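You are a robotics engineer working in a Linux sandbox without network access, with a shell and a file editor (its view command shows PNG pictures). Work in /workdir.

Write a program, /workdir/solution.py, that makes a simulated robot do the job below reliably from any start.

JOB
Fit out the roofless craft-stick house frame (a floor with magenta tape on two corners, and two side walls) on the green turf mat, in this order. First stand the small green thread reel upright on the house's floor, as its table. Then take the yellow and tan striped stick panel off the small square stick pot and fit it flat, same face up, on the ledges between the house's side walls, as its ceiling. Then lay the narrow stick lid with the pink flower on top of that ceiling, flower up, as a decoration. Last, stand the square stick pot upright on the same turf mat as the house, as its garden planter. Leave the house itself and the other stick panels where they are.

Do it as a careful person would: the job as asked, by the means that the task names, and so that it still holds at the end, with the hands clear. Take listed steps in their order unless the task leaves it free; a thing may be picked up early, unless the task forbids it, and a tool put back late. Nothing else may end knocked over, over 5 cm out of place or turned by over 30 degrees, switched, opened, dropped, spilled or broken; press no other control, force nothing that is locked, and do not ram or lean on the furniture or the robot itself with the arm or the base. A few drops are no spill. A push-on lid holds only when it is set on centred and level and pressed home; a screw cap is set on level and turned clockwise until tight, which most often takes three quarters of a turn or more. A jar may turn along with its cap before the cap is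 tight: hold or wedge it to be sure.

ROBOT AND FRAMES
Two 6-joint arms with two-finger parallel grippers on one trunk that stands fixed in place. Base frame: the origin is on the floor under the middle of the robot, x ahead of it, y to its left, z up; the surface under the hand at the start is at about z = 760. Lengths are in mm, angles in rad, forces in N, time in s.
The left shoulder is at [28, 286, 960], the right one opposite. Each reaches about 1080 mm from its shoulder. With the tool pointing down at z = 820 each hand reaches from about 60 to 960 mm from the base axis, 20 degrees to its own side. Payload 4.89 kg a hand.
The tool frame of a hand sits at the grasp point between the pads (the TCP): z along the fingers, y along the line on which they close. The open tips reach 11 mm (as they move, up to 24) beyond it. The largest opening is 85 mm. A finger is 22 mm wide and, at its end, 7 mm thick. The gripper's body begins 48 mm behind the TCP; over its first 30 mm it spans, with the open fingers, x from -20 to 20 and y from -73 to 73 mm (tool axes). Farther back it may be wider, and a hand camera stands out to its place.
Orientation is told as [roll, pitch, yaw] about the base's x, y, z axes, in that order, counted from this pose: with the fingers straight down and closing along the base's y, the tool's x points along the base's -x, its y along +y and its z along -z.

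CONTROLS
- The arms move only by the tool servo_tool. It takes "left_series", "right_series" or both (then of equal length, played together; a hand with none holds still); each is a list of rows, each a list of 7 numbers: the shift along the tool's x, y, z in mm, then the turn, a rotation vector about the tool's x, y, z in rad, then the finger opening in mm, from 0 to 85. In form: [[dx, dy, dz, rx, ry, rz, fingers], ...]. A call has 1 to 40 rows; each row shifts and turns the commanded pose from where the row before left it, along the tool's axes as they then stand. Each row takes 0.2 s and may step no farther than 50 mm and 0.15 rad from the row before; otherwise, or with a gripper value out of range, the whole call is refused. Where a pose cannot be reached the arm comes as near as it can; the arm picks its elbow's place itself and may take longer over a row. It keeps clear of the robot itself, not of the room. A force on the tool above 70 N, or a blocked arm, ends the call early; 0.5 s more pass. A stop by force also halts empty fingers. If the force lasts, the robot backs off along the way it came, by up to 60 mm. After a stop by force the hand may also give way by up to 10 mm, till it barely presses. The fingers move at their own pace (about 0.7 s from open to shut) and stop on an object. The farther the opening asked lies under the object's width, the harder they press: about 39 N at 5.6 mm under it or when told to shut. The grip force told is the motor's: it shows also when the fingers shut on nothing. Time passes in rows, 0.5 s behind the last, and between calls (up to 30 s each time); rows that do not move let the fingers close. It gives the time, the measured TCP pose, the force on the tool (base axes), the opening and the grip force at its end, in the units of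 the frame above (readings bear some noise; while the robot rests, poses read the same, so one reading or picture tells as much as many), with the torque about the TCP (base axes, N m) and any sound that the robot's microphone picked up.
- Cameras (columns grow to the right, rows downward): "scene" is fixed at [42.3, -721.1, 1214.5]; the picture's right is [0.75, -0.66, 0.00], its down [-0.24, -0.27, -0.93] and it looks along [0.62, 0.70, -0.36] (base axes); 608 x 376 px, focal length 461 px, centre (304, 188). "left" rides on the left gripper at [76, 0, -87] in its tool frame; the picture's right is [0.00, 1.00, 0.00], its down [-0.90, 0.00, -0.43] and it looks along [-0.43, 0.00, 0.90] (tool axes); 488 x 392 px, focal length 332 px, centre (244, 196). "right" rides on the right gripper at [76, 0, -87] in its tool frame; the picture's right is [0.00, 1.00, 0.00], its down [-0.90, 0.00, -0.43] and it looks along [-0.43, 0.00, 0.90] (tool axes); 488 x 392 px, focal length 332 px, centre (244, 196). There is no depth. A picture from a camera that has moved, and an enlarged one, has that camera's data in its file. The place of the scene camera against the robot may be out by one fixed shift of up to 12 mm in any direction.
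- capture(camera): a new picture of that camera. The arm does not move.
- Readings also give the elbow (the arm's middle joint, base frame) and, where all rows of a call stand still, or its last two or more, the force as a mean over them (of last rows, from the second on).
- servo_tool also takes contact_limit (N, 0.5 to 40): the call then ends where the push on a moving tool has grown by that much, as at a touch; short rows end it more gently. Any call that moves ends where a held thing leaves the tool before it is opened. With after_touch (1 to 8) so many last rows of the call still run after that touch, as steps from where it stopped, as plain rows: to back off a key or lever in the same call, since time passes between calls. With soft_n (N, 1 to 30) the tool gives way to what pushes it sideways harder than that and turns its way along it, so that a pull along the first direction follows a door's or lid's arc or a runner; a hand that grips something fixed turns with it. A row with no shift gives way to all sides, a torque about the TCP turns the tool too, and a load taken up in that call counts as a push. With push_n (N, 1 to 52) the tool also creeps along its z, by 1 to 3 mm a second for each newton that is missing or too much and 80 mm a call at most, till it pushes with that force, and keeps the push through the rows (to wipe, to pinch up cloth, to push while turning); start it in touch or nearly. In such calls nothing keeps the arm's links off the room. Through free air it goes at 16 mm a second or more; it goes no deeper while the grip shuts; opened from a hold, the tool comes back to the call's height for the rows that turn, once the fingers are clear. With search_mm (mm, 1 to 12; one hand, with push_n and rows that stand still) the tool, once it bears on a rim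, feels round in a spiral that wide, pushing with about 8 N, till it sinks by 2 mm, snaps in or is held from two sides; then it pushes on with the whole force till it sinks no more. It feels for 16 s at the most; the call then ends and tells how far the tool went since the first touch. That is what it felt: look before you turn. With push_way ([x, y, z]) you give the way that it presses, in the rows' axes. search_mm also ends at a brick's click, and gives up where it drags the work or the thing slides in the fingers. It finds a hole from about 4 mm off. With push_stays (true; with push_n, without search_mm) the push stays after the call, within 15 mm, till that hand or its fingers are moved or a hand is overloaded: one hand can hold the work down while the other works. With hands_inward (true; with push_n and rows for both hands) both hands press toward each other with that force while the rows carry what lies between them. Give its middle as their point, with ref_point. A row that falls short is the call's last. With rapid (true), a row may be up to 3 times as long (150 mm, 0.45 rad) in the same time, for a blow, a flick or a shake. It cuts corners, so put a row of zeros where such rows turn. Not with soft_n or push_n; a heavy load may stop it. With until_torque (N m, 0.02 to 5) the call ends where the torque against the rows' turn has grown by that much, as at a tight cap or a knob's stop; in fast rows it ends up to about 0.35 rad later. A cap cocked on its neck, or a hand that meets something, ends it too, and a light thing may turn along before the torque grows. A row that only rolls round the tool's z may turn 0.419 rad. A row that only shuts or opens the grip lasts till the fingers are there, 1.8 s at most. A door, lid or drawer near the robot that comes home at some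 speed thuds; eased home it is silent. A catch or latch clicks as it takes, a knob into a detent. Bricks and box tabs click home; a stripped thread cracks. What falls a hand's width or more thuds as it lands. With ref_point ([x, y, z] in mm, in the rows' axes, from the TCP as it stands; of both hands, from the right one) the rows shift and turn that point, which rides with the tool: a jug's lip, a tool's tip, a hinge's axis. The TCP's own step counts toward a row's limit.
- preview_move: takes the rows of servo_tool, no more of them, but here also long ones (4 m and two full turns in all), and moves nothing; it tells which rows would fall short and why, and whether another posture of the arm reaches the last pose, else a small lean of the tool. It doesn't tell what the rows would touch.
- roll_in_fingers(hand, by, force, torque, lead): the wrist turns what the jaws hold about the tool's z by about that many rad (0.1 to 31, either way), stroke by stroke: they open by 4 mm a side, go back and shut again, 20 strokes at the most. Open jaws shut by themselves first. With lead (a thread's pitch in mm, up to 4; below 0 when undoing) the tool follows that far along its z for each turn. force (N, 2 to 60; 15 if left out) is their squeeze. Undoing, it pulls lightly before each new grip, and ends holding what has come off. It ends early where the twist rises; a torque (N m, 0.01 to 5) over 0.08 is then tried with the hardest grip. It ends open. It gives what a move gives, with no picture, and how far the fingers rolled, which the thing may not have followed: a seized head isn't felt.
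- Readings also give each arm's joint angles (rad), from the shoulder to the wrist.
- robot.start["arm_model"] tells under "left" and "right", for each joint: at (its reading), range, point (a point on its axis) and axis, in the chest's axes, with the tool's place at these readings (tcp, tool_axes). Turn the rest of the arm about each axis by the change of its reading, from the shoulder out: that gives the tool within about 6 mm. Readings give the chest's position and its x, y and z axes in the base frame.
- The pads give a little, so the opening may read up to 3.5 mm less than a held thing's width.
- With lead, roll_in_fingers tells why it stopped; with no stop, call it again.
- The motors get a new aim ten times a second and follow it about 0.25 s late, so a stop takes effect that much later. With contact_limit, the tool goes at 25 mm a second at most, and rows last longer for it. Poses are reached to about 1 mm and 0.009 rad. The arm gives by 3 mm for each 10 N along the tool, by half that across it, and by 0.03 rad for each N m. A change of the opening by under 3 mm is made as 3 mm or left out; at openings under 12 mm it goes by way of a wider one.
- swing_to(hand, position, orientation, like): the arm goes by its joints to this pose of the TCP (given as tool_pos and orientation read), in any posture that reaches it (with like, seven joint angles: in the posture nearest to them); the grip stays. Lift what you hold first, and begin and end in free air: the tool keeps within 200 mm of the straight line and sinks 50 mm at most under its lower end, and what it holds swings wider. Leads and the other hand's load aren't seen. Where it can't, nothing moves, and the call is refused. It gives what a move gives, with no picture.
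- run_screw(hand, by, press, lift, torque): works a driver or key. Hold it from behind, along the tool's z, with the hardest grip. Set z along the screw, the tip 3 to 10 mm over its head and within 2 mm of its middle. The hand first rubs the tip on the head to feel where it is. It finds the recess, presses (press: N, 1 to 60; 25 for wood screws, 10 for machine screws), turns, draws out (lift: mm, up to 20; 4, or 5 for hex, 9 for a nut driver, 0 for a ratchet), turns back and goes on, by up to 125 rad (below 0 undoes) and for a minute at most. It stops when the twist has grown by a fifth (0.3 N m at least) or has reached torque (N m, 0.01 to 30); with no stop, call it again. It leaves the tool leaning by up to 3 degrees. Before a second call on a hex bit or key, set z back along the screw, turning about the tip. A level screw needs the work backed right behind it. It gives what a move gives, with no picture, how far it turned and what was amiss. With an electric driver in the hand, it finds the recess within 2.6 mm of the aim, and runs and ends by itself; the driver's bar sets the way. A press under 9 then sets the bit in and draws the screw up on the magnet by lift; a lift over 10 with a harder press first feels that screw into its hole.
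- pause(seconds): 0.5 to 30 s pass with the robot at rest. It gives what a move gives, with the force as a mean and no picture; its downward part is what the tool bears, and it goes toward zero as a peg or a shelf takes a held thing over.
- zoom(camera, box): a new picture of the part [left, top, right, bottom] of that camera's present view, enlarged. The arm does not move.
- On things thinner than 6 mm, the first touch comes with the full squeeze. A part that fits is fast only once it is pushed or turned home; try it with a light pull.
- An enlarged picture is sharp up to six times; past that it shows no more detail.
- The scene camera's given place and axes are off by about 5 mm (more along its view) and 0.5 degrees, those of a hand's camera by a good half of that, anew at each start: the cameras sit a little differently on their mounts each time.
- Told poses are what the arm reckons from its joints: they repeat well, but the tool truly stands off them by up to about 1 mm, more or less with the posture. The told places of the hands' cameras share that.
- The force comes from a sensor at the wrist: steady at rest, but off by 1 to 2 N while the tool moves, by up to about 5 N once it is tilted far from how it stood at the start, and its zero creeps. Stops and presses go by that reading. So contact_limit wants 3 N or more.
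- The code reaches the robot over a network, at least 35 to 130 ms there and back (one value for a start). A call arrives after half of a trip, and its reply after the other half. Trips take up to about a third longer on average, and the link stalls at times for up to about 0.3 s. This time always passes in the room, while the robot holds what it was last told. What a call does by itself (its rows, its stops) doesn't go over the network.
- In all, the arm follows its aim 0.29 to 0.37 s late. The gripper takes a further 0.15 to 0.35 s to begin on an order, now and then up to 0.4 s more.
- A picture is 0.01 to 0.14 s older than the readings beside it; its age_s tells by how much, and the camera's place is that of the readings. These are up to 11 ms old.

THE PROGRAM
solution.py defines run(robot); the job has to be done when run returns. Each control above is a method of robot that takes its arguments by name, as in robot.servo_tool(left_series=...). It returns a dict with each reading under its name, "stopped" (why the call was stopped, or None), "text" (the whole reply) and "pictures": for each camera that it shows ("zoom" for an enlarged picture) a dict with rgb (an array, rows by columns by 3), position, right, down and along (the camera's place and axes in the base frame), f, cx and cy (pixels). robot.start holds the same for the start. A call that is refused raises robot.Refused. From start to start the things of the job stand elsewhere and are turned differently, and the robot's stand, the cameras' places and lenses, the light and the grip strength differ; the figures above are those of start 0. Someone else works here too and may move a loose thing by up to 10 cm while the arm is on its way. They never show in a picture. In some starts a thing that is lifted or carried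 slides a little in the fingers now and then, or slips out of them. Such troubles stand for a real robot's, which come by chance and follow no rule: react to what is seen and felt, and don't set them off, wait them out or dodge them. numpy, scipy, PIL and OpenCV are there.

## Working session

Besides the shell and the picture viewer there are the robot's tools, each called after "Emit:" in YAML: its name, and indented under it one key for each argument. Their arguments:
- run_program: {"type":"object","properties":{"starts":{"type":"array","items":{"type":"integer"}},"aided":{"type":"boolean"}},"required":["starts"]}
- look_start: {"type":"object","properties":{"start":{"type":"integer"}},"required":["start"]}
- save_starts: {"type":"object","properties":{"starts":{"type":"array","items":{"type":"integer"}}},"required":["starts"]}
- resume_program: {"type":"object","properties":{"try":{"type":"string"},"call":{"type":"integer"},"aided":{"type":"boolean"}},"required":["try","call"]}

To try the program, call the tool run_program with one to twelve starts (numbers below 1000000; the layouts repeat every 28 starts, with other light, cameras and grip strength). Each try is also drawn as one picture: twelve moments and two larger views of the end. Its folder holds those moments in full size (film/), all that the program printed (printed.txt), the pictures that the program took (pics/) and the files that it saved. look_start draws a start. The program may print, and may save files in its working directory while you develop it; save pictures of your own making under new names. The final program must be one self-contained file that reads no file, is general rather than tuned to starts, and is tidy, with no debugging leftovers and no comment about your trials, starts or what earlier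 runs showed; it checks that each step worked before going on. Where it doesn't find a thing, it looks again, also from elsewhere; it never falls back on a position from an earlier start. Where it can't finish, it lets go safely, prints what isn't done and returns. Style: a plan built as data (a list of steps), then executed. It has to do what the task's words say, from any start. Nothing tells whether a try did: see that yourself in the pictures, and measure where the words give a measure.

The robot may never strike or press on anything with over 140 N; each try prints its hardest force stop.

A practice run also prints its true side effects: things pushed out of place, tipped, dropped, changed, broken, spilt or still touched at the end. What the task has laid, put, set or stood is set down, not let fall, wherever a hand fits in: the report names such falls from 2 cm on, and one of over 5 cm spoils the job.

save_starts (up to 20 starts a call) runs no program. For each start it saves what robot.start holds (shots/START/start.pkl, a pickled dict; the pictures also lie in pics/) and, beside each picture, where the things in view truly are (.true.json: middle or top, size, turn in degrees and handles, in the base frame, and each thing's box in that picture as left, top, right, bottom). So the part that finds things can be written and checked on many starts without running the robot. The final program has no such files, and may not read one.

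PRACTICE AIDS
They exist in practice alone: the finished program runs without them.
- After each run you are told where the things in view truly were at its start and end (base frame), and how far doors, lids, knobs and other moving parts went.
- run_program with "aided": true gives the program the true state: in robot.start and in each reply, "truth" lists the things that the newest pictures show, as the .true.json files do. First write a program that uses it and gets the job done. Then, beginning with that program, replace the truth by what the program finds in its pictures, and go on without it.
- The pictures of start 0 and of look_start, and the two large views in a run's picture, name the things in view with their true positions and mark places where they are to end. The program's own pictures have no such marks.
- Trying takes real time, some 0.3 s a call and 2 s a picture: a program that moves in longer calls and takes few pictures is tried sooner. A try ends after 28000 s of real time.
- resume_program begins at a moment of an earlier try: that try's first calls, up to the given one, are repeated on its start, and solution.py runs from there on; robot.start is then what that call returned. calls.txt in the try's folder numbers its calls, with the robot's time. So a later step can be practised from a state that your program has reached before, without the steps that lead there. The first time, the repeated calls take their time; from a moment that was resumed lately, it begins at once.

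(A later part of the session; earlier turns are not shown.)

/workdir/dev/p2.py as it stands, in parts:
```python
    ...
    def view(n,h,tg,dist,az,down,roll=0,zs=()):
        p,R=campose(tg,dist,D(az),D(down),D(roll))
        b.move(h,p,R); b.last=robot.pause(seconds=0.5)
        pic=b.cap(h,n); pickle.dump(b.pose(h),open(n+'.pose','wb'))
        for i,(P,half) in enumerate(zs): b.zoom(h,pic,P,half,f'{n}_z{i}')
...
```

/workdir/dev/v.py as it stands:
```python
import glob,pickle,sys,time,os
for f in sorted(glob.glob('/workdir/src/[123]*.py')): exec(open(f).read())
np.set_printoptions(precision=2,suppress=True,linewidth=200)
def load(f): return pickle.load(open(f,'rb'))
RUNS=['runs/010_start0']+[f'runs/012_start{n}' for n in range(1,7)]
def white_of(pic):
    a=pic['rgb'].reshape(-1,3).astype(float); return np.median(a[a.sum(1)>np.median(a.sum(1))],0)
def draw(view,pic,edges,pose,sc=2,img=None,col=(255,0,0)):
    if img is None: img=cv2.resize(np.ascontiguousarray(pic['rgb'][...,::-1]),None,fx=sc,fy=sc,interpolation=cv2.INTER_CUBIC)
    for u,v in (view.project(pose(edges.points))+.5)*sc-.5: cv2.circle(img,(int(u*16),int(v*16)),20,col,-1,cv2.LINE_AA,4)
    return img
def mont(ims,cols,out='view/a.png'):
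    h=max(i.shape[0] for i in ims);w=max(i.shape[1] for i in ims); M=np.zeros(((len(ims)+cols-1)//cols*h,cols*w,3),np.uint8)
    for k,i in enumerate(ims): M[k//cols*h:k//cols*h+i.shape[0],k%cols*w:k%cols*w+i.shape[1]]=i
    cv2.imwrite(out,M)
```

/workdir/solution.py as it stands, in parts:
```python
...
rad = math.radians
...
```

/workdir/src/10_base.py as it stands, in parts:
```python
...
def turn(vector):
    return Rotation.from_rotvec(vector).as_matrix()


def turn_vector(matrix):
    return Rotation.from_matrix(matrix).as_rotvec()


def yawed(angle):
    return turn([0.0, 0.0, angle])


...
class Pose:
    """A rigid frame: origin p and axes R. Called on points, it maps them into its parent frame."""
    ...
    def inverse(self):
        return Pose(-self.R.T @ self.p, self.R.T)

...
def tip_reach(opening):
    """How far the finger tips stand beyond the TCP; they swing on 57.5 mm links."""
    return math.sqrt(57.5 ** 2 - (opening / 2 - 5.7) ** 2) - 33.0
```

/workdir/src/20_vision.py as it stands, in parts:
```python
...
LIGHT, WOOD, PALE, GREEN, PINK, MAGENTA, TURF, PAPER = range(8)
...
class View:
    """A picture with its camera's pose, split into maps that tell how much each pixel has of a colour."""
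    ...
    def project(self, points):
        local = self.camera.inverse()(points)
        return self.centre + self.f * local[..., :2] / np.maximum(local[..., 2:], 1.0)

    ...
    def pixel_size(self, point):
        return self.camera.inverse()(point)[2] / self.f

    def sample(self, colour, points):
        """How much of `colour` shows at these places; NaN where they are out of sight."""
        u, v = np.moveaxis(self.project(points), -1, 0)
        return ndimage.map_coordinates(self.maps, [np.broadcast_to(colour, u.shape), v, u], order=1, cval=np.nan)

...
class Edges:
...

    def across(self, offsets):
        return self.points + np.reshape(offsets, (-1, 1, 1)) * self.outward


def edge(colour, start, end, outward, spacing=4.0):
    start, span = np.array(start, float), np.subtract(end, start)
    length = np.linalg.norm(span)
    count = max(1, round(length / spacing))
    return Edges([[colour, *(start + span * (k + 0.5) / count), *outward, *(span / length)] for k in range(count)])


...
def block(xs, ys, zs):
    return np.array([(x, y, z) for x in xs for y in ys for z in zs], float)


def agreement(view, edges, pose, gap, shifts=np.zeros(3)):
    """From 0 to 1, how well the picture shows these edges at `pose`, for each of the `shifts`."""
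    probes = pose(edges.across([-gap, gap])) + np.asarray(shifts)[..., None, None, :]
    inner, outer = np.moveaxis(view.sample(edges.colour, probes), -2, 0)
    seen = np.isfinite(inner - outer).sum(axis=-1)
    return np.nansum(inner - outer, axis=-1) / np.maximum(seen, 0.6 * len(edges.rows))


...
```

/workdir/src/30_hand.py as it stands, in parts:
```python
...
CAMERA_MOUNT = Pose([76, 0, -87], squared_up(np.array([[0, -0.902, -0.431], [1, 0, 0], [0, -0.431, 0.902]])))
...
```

View /workdir/view/a.png

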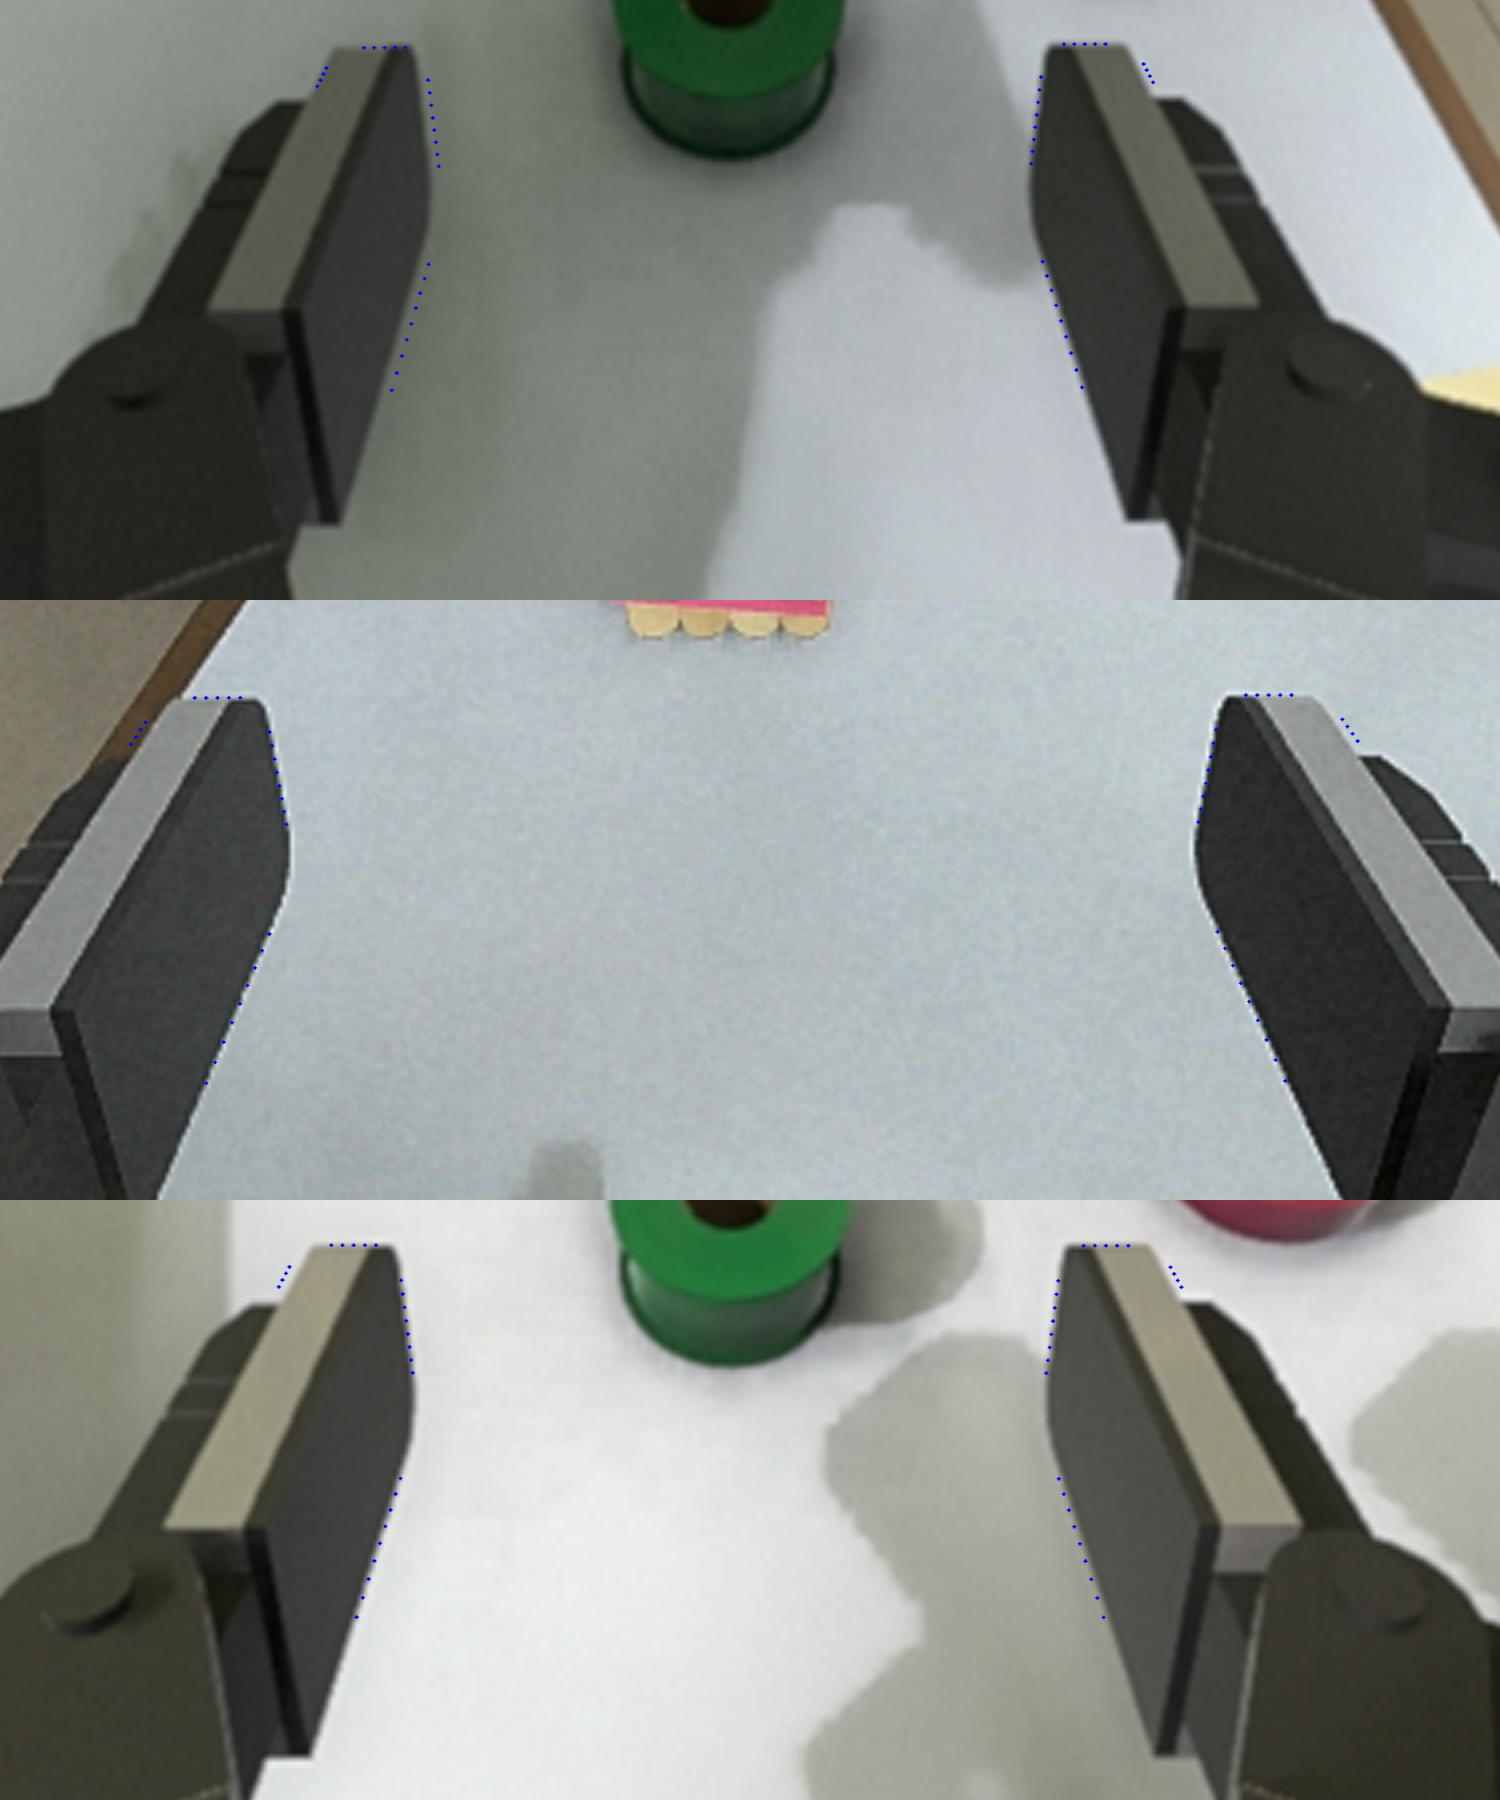

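```bash
cd /workdir && python - <<'EOF'
s=open('src/20_vision.py').read()
s=s.replace('''    def sample(self, colour, points):
        """How much of `colour` shows at these places; NaN where they are out of sight."""
        u, v = np.moveaxis(self.project(points), -1, 0)
''','''    def sample(self, colour, pixels):
        """How much of `colour` these pixels have; NaN where they are out of sight."""
        u, v = np.moveaxis(pixels, -1, 0)
''')
s=s.replace('''    def across(self, offsets):
        return self.points + np.reshape(offsets, (-1, 1, 1)) * self.outward
''','''    def seen(self, view, pose):
        """The points' pixels, and for each the step in pixels that leads 1 mm out across the edge."""
        pixels = view.project(pose(self.points))
        normal = (view.project(pose(self.points + self.along)) - pixels)[:, ::-1] * [1, -1]
        side = np.sign((normal * (view.project(pose(self.points + self.outward)) - pixels)).sum(axis=1))
        return pixels, normal * (side / (np.linalg.norm(normal, axis=1) * view.pixel_size(pose.p) + 1e-9))[:, None]
''')
i=s.index('def agreement')
s=s[:i]+'''def agreement(view, edges, pose, gap=2.0, shifts=np.zeros(3)):
    """From 0 to 1, how well the picture shows these edges at `pose`, for each of the `shifts`."""
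    pixels, step = view.project(pose(edges.points) + shifts[..., None, :]), gap * edges.seen(view, pose)[1]
    fall = view.sample(edges.colour, pixels - step) - view.sample(edges.colour, pixels + step)
    return np.nansum(fall, axis=-1) / np.maximum(np.isfinite(fall).sum(axis=-1), 0.6 * len(edges.rows))


def refine(view, edges, pose, free=(0, 1, 5), reaches=(4, 3, 2, 2)):
    """Move `pose` till its edges lie on the picture's. `free` picks from its shifts (0-2) and turns (3-5)."""
    def nudged(values):
        change = np.zeros(6)
        change[list(free)] = values
        return pose @ Pose(change[:3], turn(change[3:] / 50))

    for reach in reaches:
        pixels, step = edges.seen(view, pose)
        offsets = np.linspace(-reach, reach, 21)
        fall = np.maximum(-np.diff(view.sample(edges.colour, pixels + offsets[:, None, None] * step), axis=0), 0)
        fall = np.where(np.isfinite(fall).all(axis=0), fall, 0)
        found = (offsets[1:] - reach / 20) @ fall ** 3 / ((fall ** 3).sum(axis=0) + 1e-12)
        weight = np.minimum(fall.sum(axis=0) / 0.5, 1)

        def misfit(values):
            moved = ((view.project(nudged(values)(edges.points)) - pixels) * step).sum(axis=1)
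            return np.r_[weight * (moved * view.pixel_size(pose.p) ** 2 - found), 0.05 * values]

        pose = nudged(optimize.least_squares(misfit, np.zeros(len(free)), loss="cauchy", f_scale=reach / 4).x)
    return pose


def grid(*axes):
    return np.stack(np.meshgrid(*axes, indexing="ij"), axis=-1).reshape(-1, len(axes))


def finger_edges(opening):
    """The outline of the dark finger pads against something lighter, in the tool's frame."""
    tip, parts = tip_reach(opening), []
    for side in (-1, 1):
        y = side * opening / 2
        parts += [edge(LIGHT, (-6, y, tip), (6, y, tip), (0, 0, -1), 1.5),
                  edge(LIGHT, (-11, y, tip - 7), (-11, y, tip - 25), (1, 0, 0), 2),
                  edge(LIGHT, (9.8, y + side, tip - 1.2), (9.8, y + 5 * side, tip - 1.2), (-1, 0, -1), 0.7)]
    return sum(parts[1:], parts[0])


def finger_solids(opening):
    """What the gripper hides from its own camera, in the tool's frame."""
    half, tip = opening / 2, tip_reach(opening)
    for side in (-1, 1):
        yield block((-12, 12), (side * (half - 1), side * (half + 9)), (tip + 1, tip - 38))
        yield np.r_[block((-14, 14), (side * half, side * (half + 14)), (tip - 14,)),
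                    block((-14, 14), (side * half, side * (half + 28)), (tip - 40,)),
                    block((-20, 20), (side * half, side * 75), (-60,))]


def mount_from_fingers(view, opening):
    """Where the camera really sits on the tool, from a view given in the tool's frame; None if it is unclear."""
    edges, steps = finger_edges(opening), np.arange(-9, 9.1, 1.0)
    shifts = grid(steps, steps, 1.5 * steps[::2]) @ view.camera.R.T
    tool = Pose(shifts[agreement(view, edges, Pose(), 1.5, shifts).argmax()])
    tool = refine(view, edges, tool, (0, 1, 2, 5), (2, 1.5, 1.5, 1.5))
    return tool.inverse() @ view.camera if agreement(view, edges, tool) > 0.3 else None
'''
open('src/20_vision.py','w').write(s)
EOF
cat >> dev/v.py <<'EOF'
_cal={}
def cal(R):
    if R not in _cal:
        W={load(f)['hand']:white_of(load(f)['pic']) for f in glob.glob(R+'/0[12]_over.pkl')}; M={}
        for h,pats in(('left',['_pot','pot_pre']),('right',['lid_near','lid_pre'])):
            best=None
            for f in sum((glob.glob(R+'/*'+p+'.pkl') for p in pats),[]):
                d=load(f); v=View(d['pic'],CAMERA_MOUNT,W[h]); m=mount_from_fingers(v,d['width'])
                if m is None: continue
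                s=agreement(v,finger_edges(d['width']),CAMERA_MOUNT@m.inverse())
                if best is None or s>best[0]: best=(s,m)
            M[h]=best[1]
        _cal[R]=W,M
    return _cal[R]
def get(R,pat,k='pic',i=-1,hide=True):
    W,M=cal(R); d=load(sorted(glob.glob(R+'/*'+pat+'.pkl'))[i]); T=Pose(*d['tool'])
    return d,View(d[k],T@M[d['hand']],W[d['hand']],[T(s) for s in finger_solids(d['width'])] if hide else ())
def tpose(d,name,dy=0):
    o=d['truth'][name]; return Pose(o.get('centre',o.get('top')),yawed(rad(o['yaw']+dy)))
def rect(view,pic,pose,half,sc,z=0):
    """x up, y to the left"""
    a=(np.arange(int(2*half*sc))+.5)/sc-half; X,Y=np.meshgrid(-a,-a,indexing='ij')
    px=view.project(pose(np.stack([X,Y,0*X+z],-1))).astype(np.float32)
    return cv2.remap(np.ascontiguousarray(pic['rgb'][...,::-1]),px[...,0],px[...,1],cv2.INTER_CUBIC).astype(np.float32)
def ticks(img,half,sc,step=10):
    img=np.clip(img,0,255).astype(np.uint8)
    for x in np.arange(-(half//step)*step,half,step):
        for y in np.arange(-(half//step)*step,half,step):
            cv2.drawMarker(img,(int((half-y)*sc),int((half-x)*sc)),(255,0,0) if x and y else (0,0,255),cv2.MARKER_CROSS,5)
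    return img
EOF
cat > dev/f1.py <<'EOF'
exec(open('dev/v.py').read())
for R in RUNS:
    W={load(f)['hand']:white_of(load(f)['pic']) for f in glob.glob(R+'/0[12]_over.pkl')}; print(R[5:],end=' ')
    for pat in('reel_pre','01_over','_pot','lid_near','lid_pre','02_over'):
        d=load(sorted(glob.glob(R+'/*'+pat+'.pkl'))[-1]); v=View(d['pic'],CAMERA_MOUNT,W[d['hand']]); m=mount_from_fingers(v,d['width'])
        e=m and CAMERA_MOUNT.inverse()@m; print(m and (m.p-CAMERA_MOUNT.p).round(1),m and int(turn_vector(e.R)[2]*1000),end='|')
    print()
ims=[]
for pat,k,name,dy,half,sc,z in(('lid_near','zoom','flower lid',0,60,5,-11),('lid_near','zoom','flower lid',0,60,5,7),('_panel','zoom','striped stick panel',90,66.7,4.5,2),('_pot','zoom','square stick pot',90,50,6,23),('_pot','zoom','square stick pot',90,50,6,-23),('reel_pre','pic','green thread reel',None,25,12,10)):
    A=[]
    for R in RUNS:
        d,v=get(R,pat,k); P=tpose(d,name,dy or 0)
        if dy is None: P=Pose(P.p,yawed(Pose(*d['tool']).R[:,2] @ [0,1,0] and math.atan2(*d['tool'][1][1::-1,2])))
        A.append(rect(v,d[k],P,half,sc,z))
    ims.append(ticks(np.mean(A,0),half,sc))
mont(ims,3)
EOF
python dev/f1.py
```

```text
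010_start0 [ 1.6  0.  -1.7] 5|[ 1.4 -0.1 -1.5] 3|[ 1.5 -0.1 -1.7] 3|[ 0.8 -1.2 -0.1] 3|[ 1.  -1.2 -0.3] 3|[ 0.9 -1.3 -0.1] 3|
012_start1 [-2.3 -0.3  4.3] 0|[-2.3 -0.3  4.2] 1|[-2.3 -0.3  4.2] 1|[ 1.4 -0.4  2. ] -11|[0.2 0.4 2.9] -2|[0.2 0.5 2.5] 1|
012_start2 [-0.6  3.7  4.8] -2|[-1.   3.7  5.6] -3|[-0.8  3.7  5.3] -3|[-2.5  0.6  7. ] 1|[-2.9  1.3  8. ] 8|[-2.6  0.6  7. ] 2|
012_start3 [-1.3 -1.3  5.3] 1|[-1.8 -1.5  5.9] 0|[-1.7 -1.4  5.8] 0|[0.1 0.5 0.5] 0|[0.4 0.6 0.1] 0|[0.2 0.4 0.3] 0|
012_start4 [ 3.7 -1.6  1.2] 0|[ 3.7 -1.7  1. ] -2|[ 3.6 -1.8  1. ] -2|[ 5.6  2.7 -4.6] 0|[ 5.8  2.9 -4.6] 2|[ 8.7  0.8 -8.9] -2|
012_start5 [ 3.8 -1.2  0.2] 0|[ 3.7 -1.2  0.2] 0|[ 4.  -1.1 -0.3] 0|[ 0.6  1.4 -2.1] -4|[ 0.9  1.5 -2.4] -3|[ 0.6  1.4 -2.1] -3|
012_start6 [-3.   2.5  3.5] 14|[-3.9  0.4  6. ] -1|[-3.9  0.4  6. ] -2|[ 1.5 -3.4 -1.3] -2|[ 0.9 -3.3 -0.4] 0|[ 1.4 -3.5 -1.2] -2|
```

View /workdir/view/a.png

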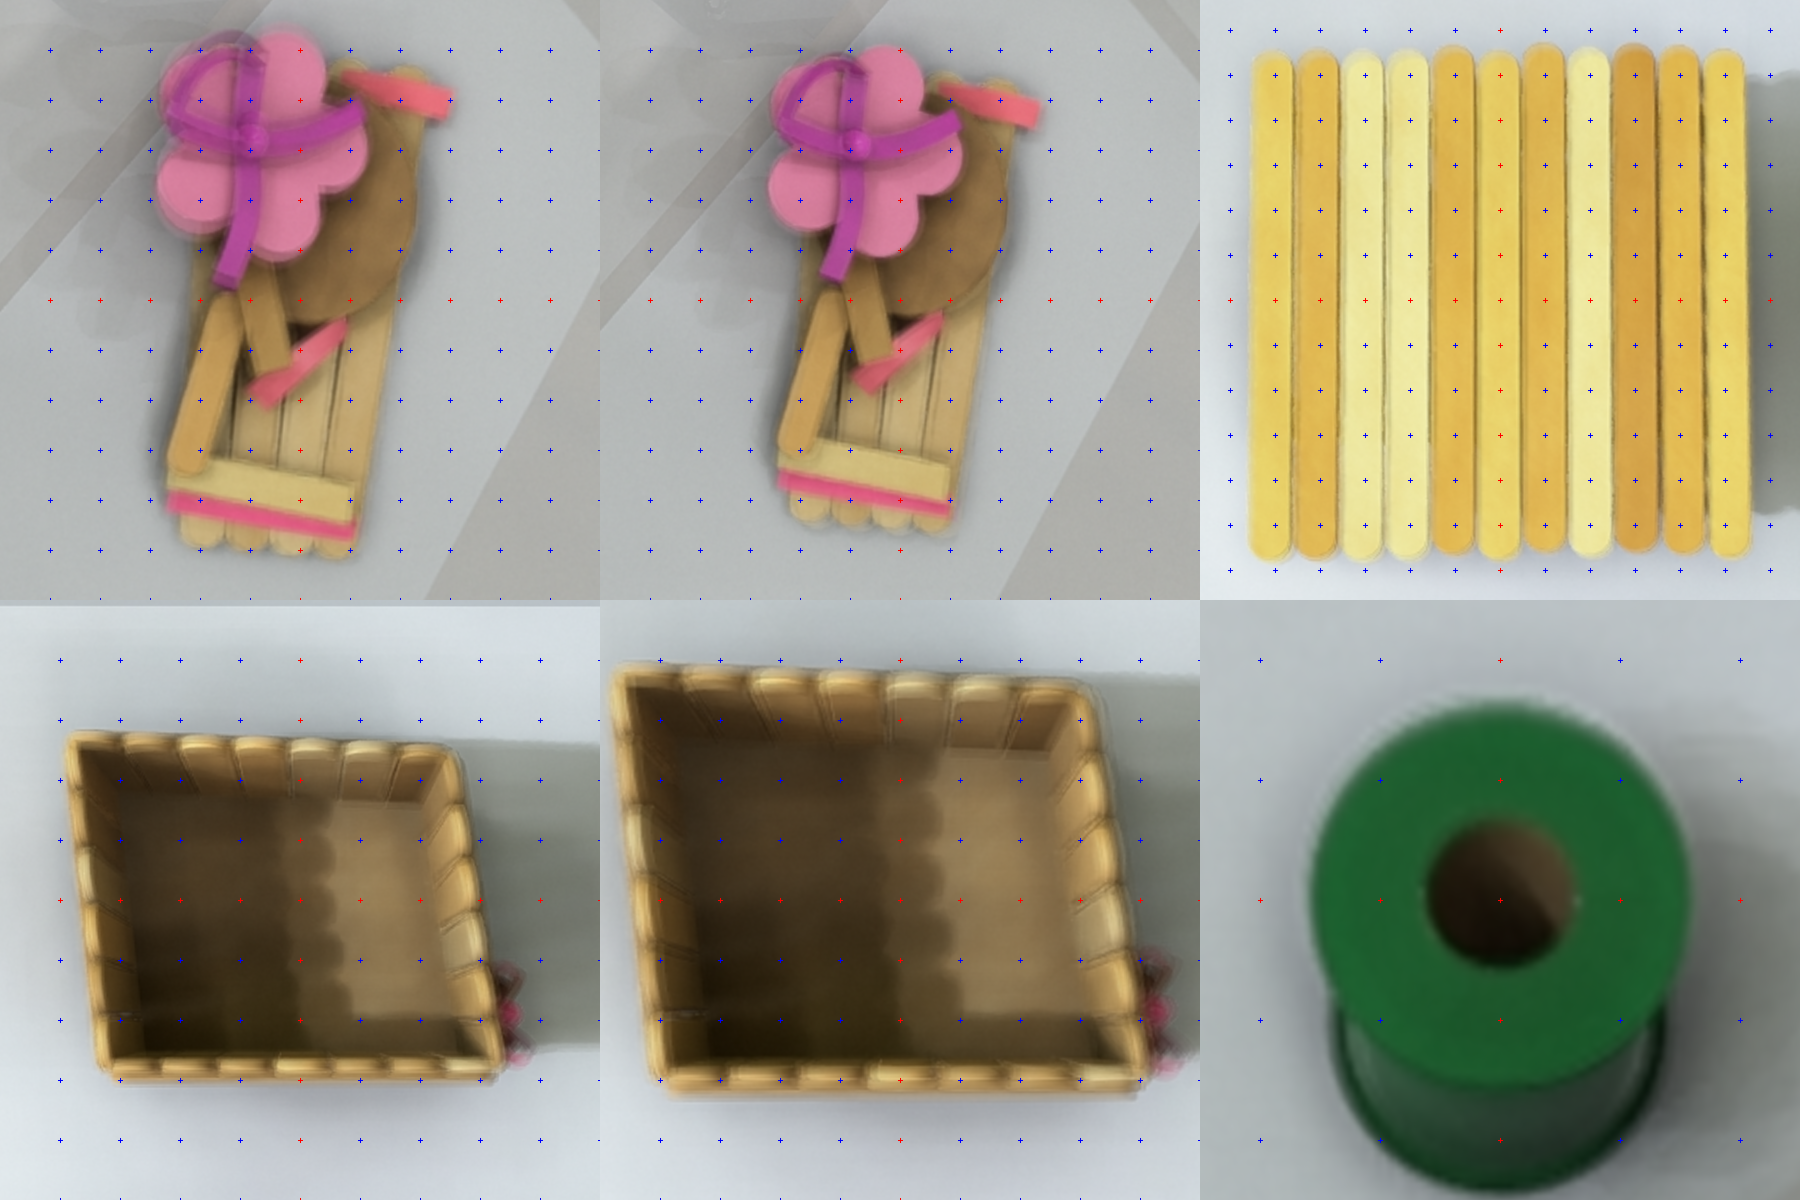

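```bash
cd /workdir && cat > dev/f2.py <<'EOF'
exec(open('dev/v.py').read())
ims=[]
for pat,k,half,sc,z in(('04_house','zoom',75,6,0),('obs_house','zoom',75,6,0),('obs_house','zoom',75,6,73),('lid_in','pic',75,6,75)):
    A=[]
    for R in RUNS:
        d,v=get(R,pat,k); P=Pose(tpose(d,'house frame floor').p,yawed(rad(4.5)))
        A.append(rect(v,d[k],P,half,sc,z))
    ims.append(ticks(np.mean(A,0),half,sc))
mont(ims,2)
EOF
python dev/f2.py
```

```text
(no output)
```

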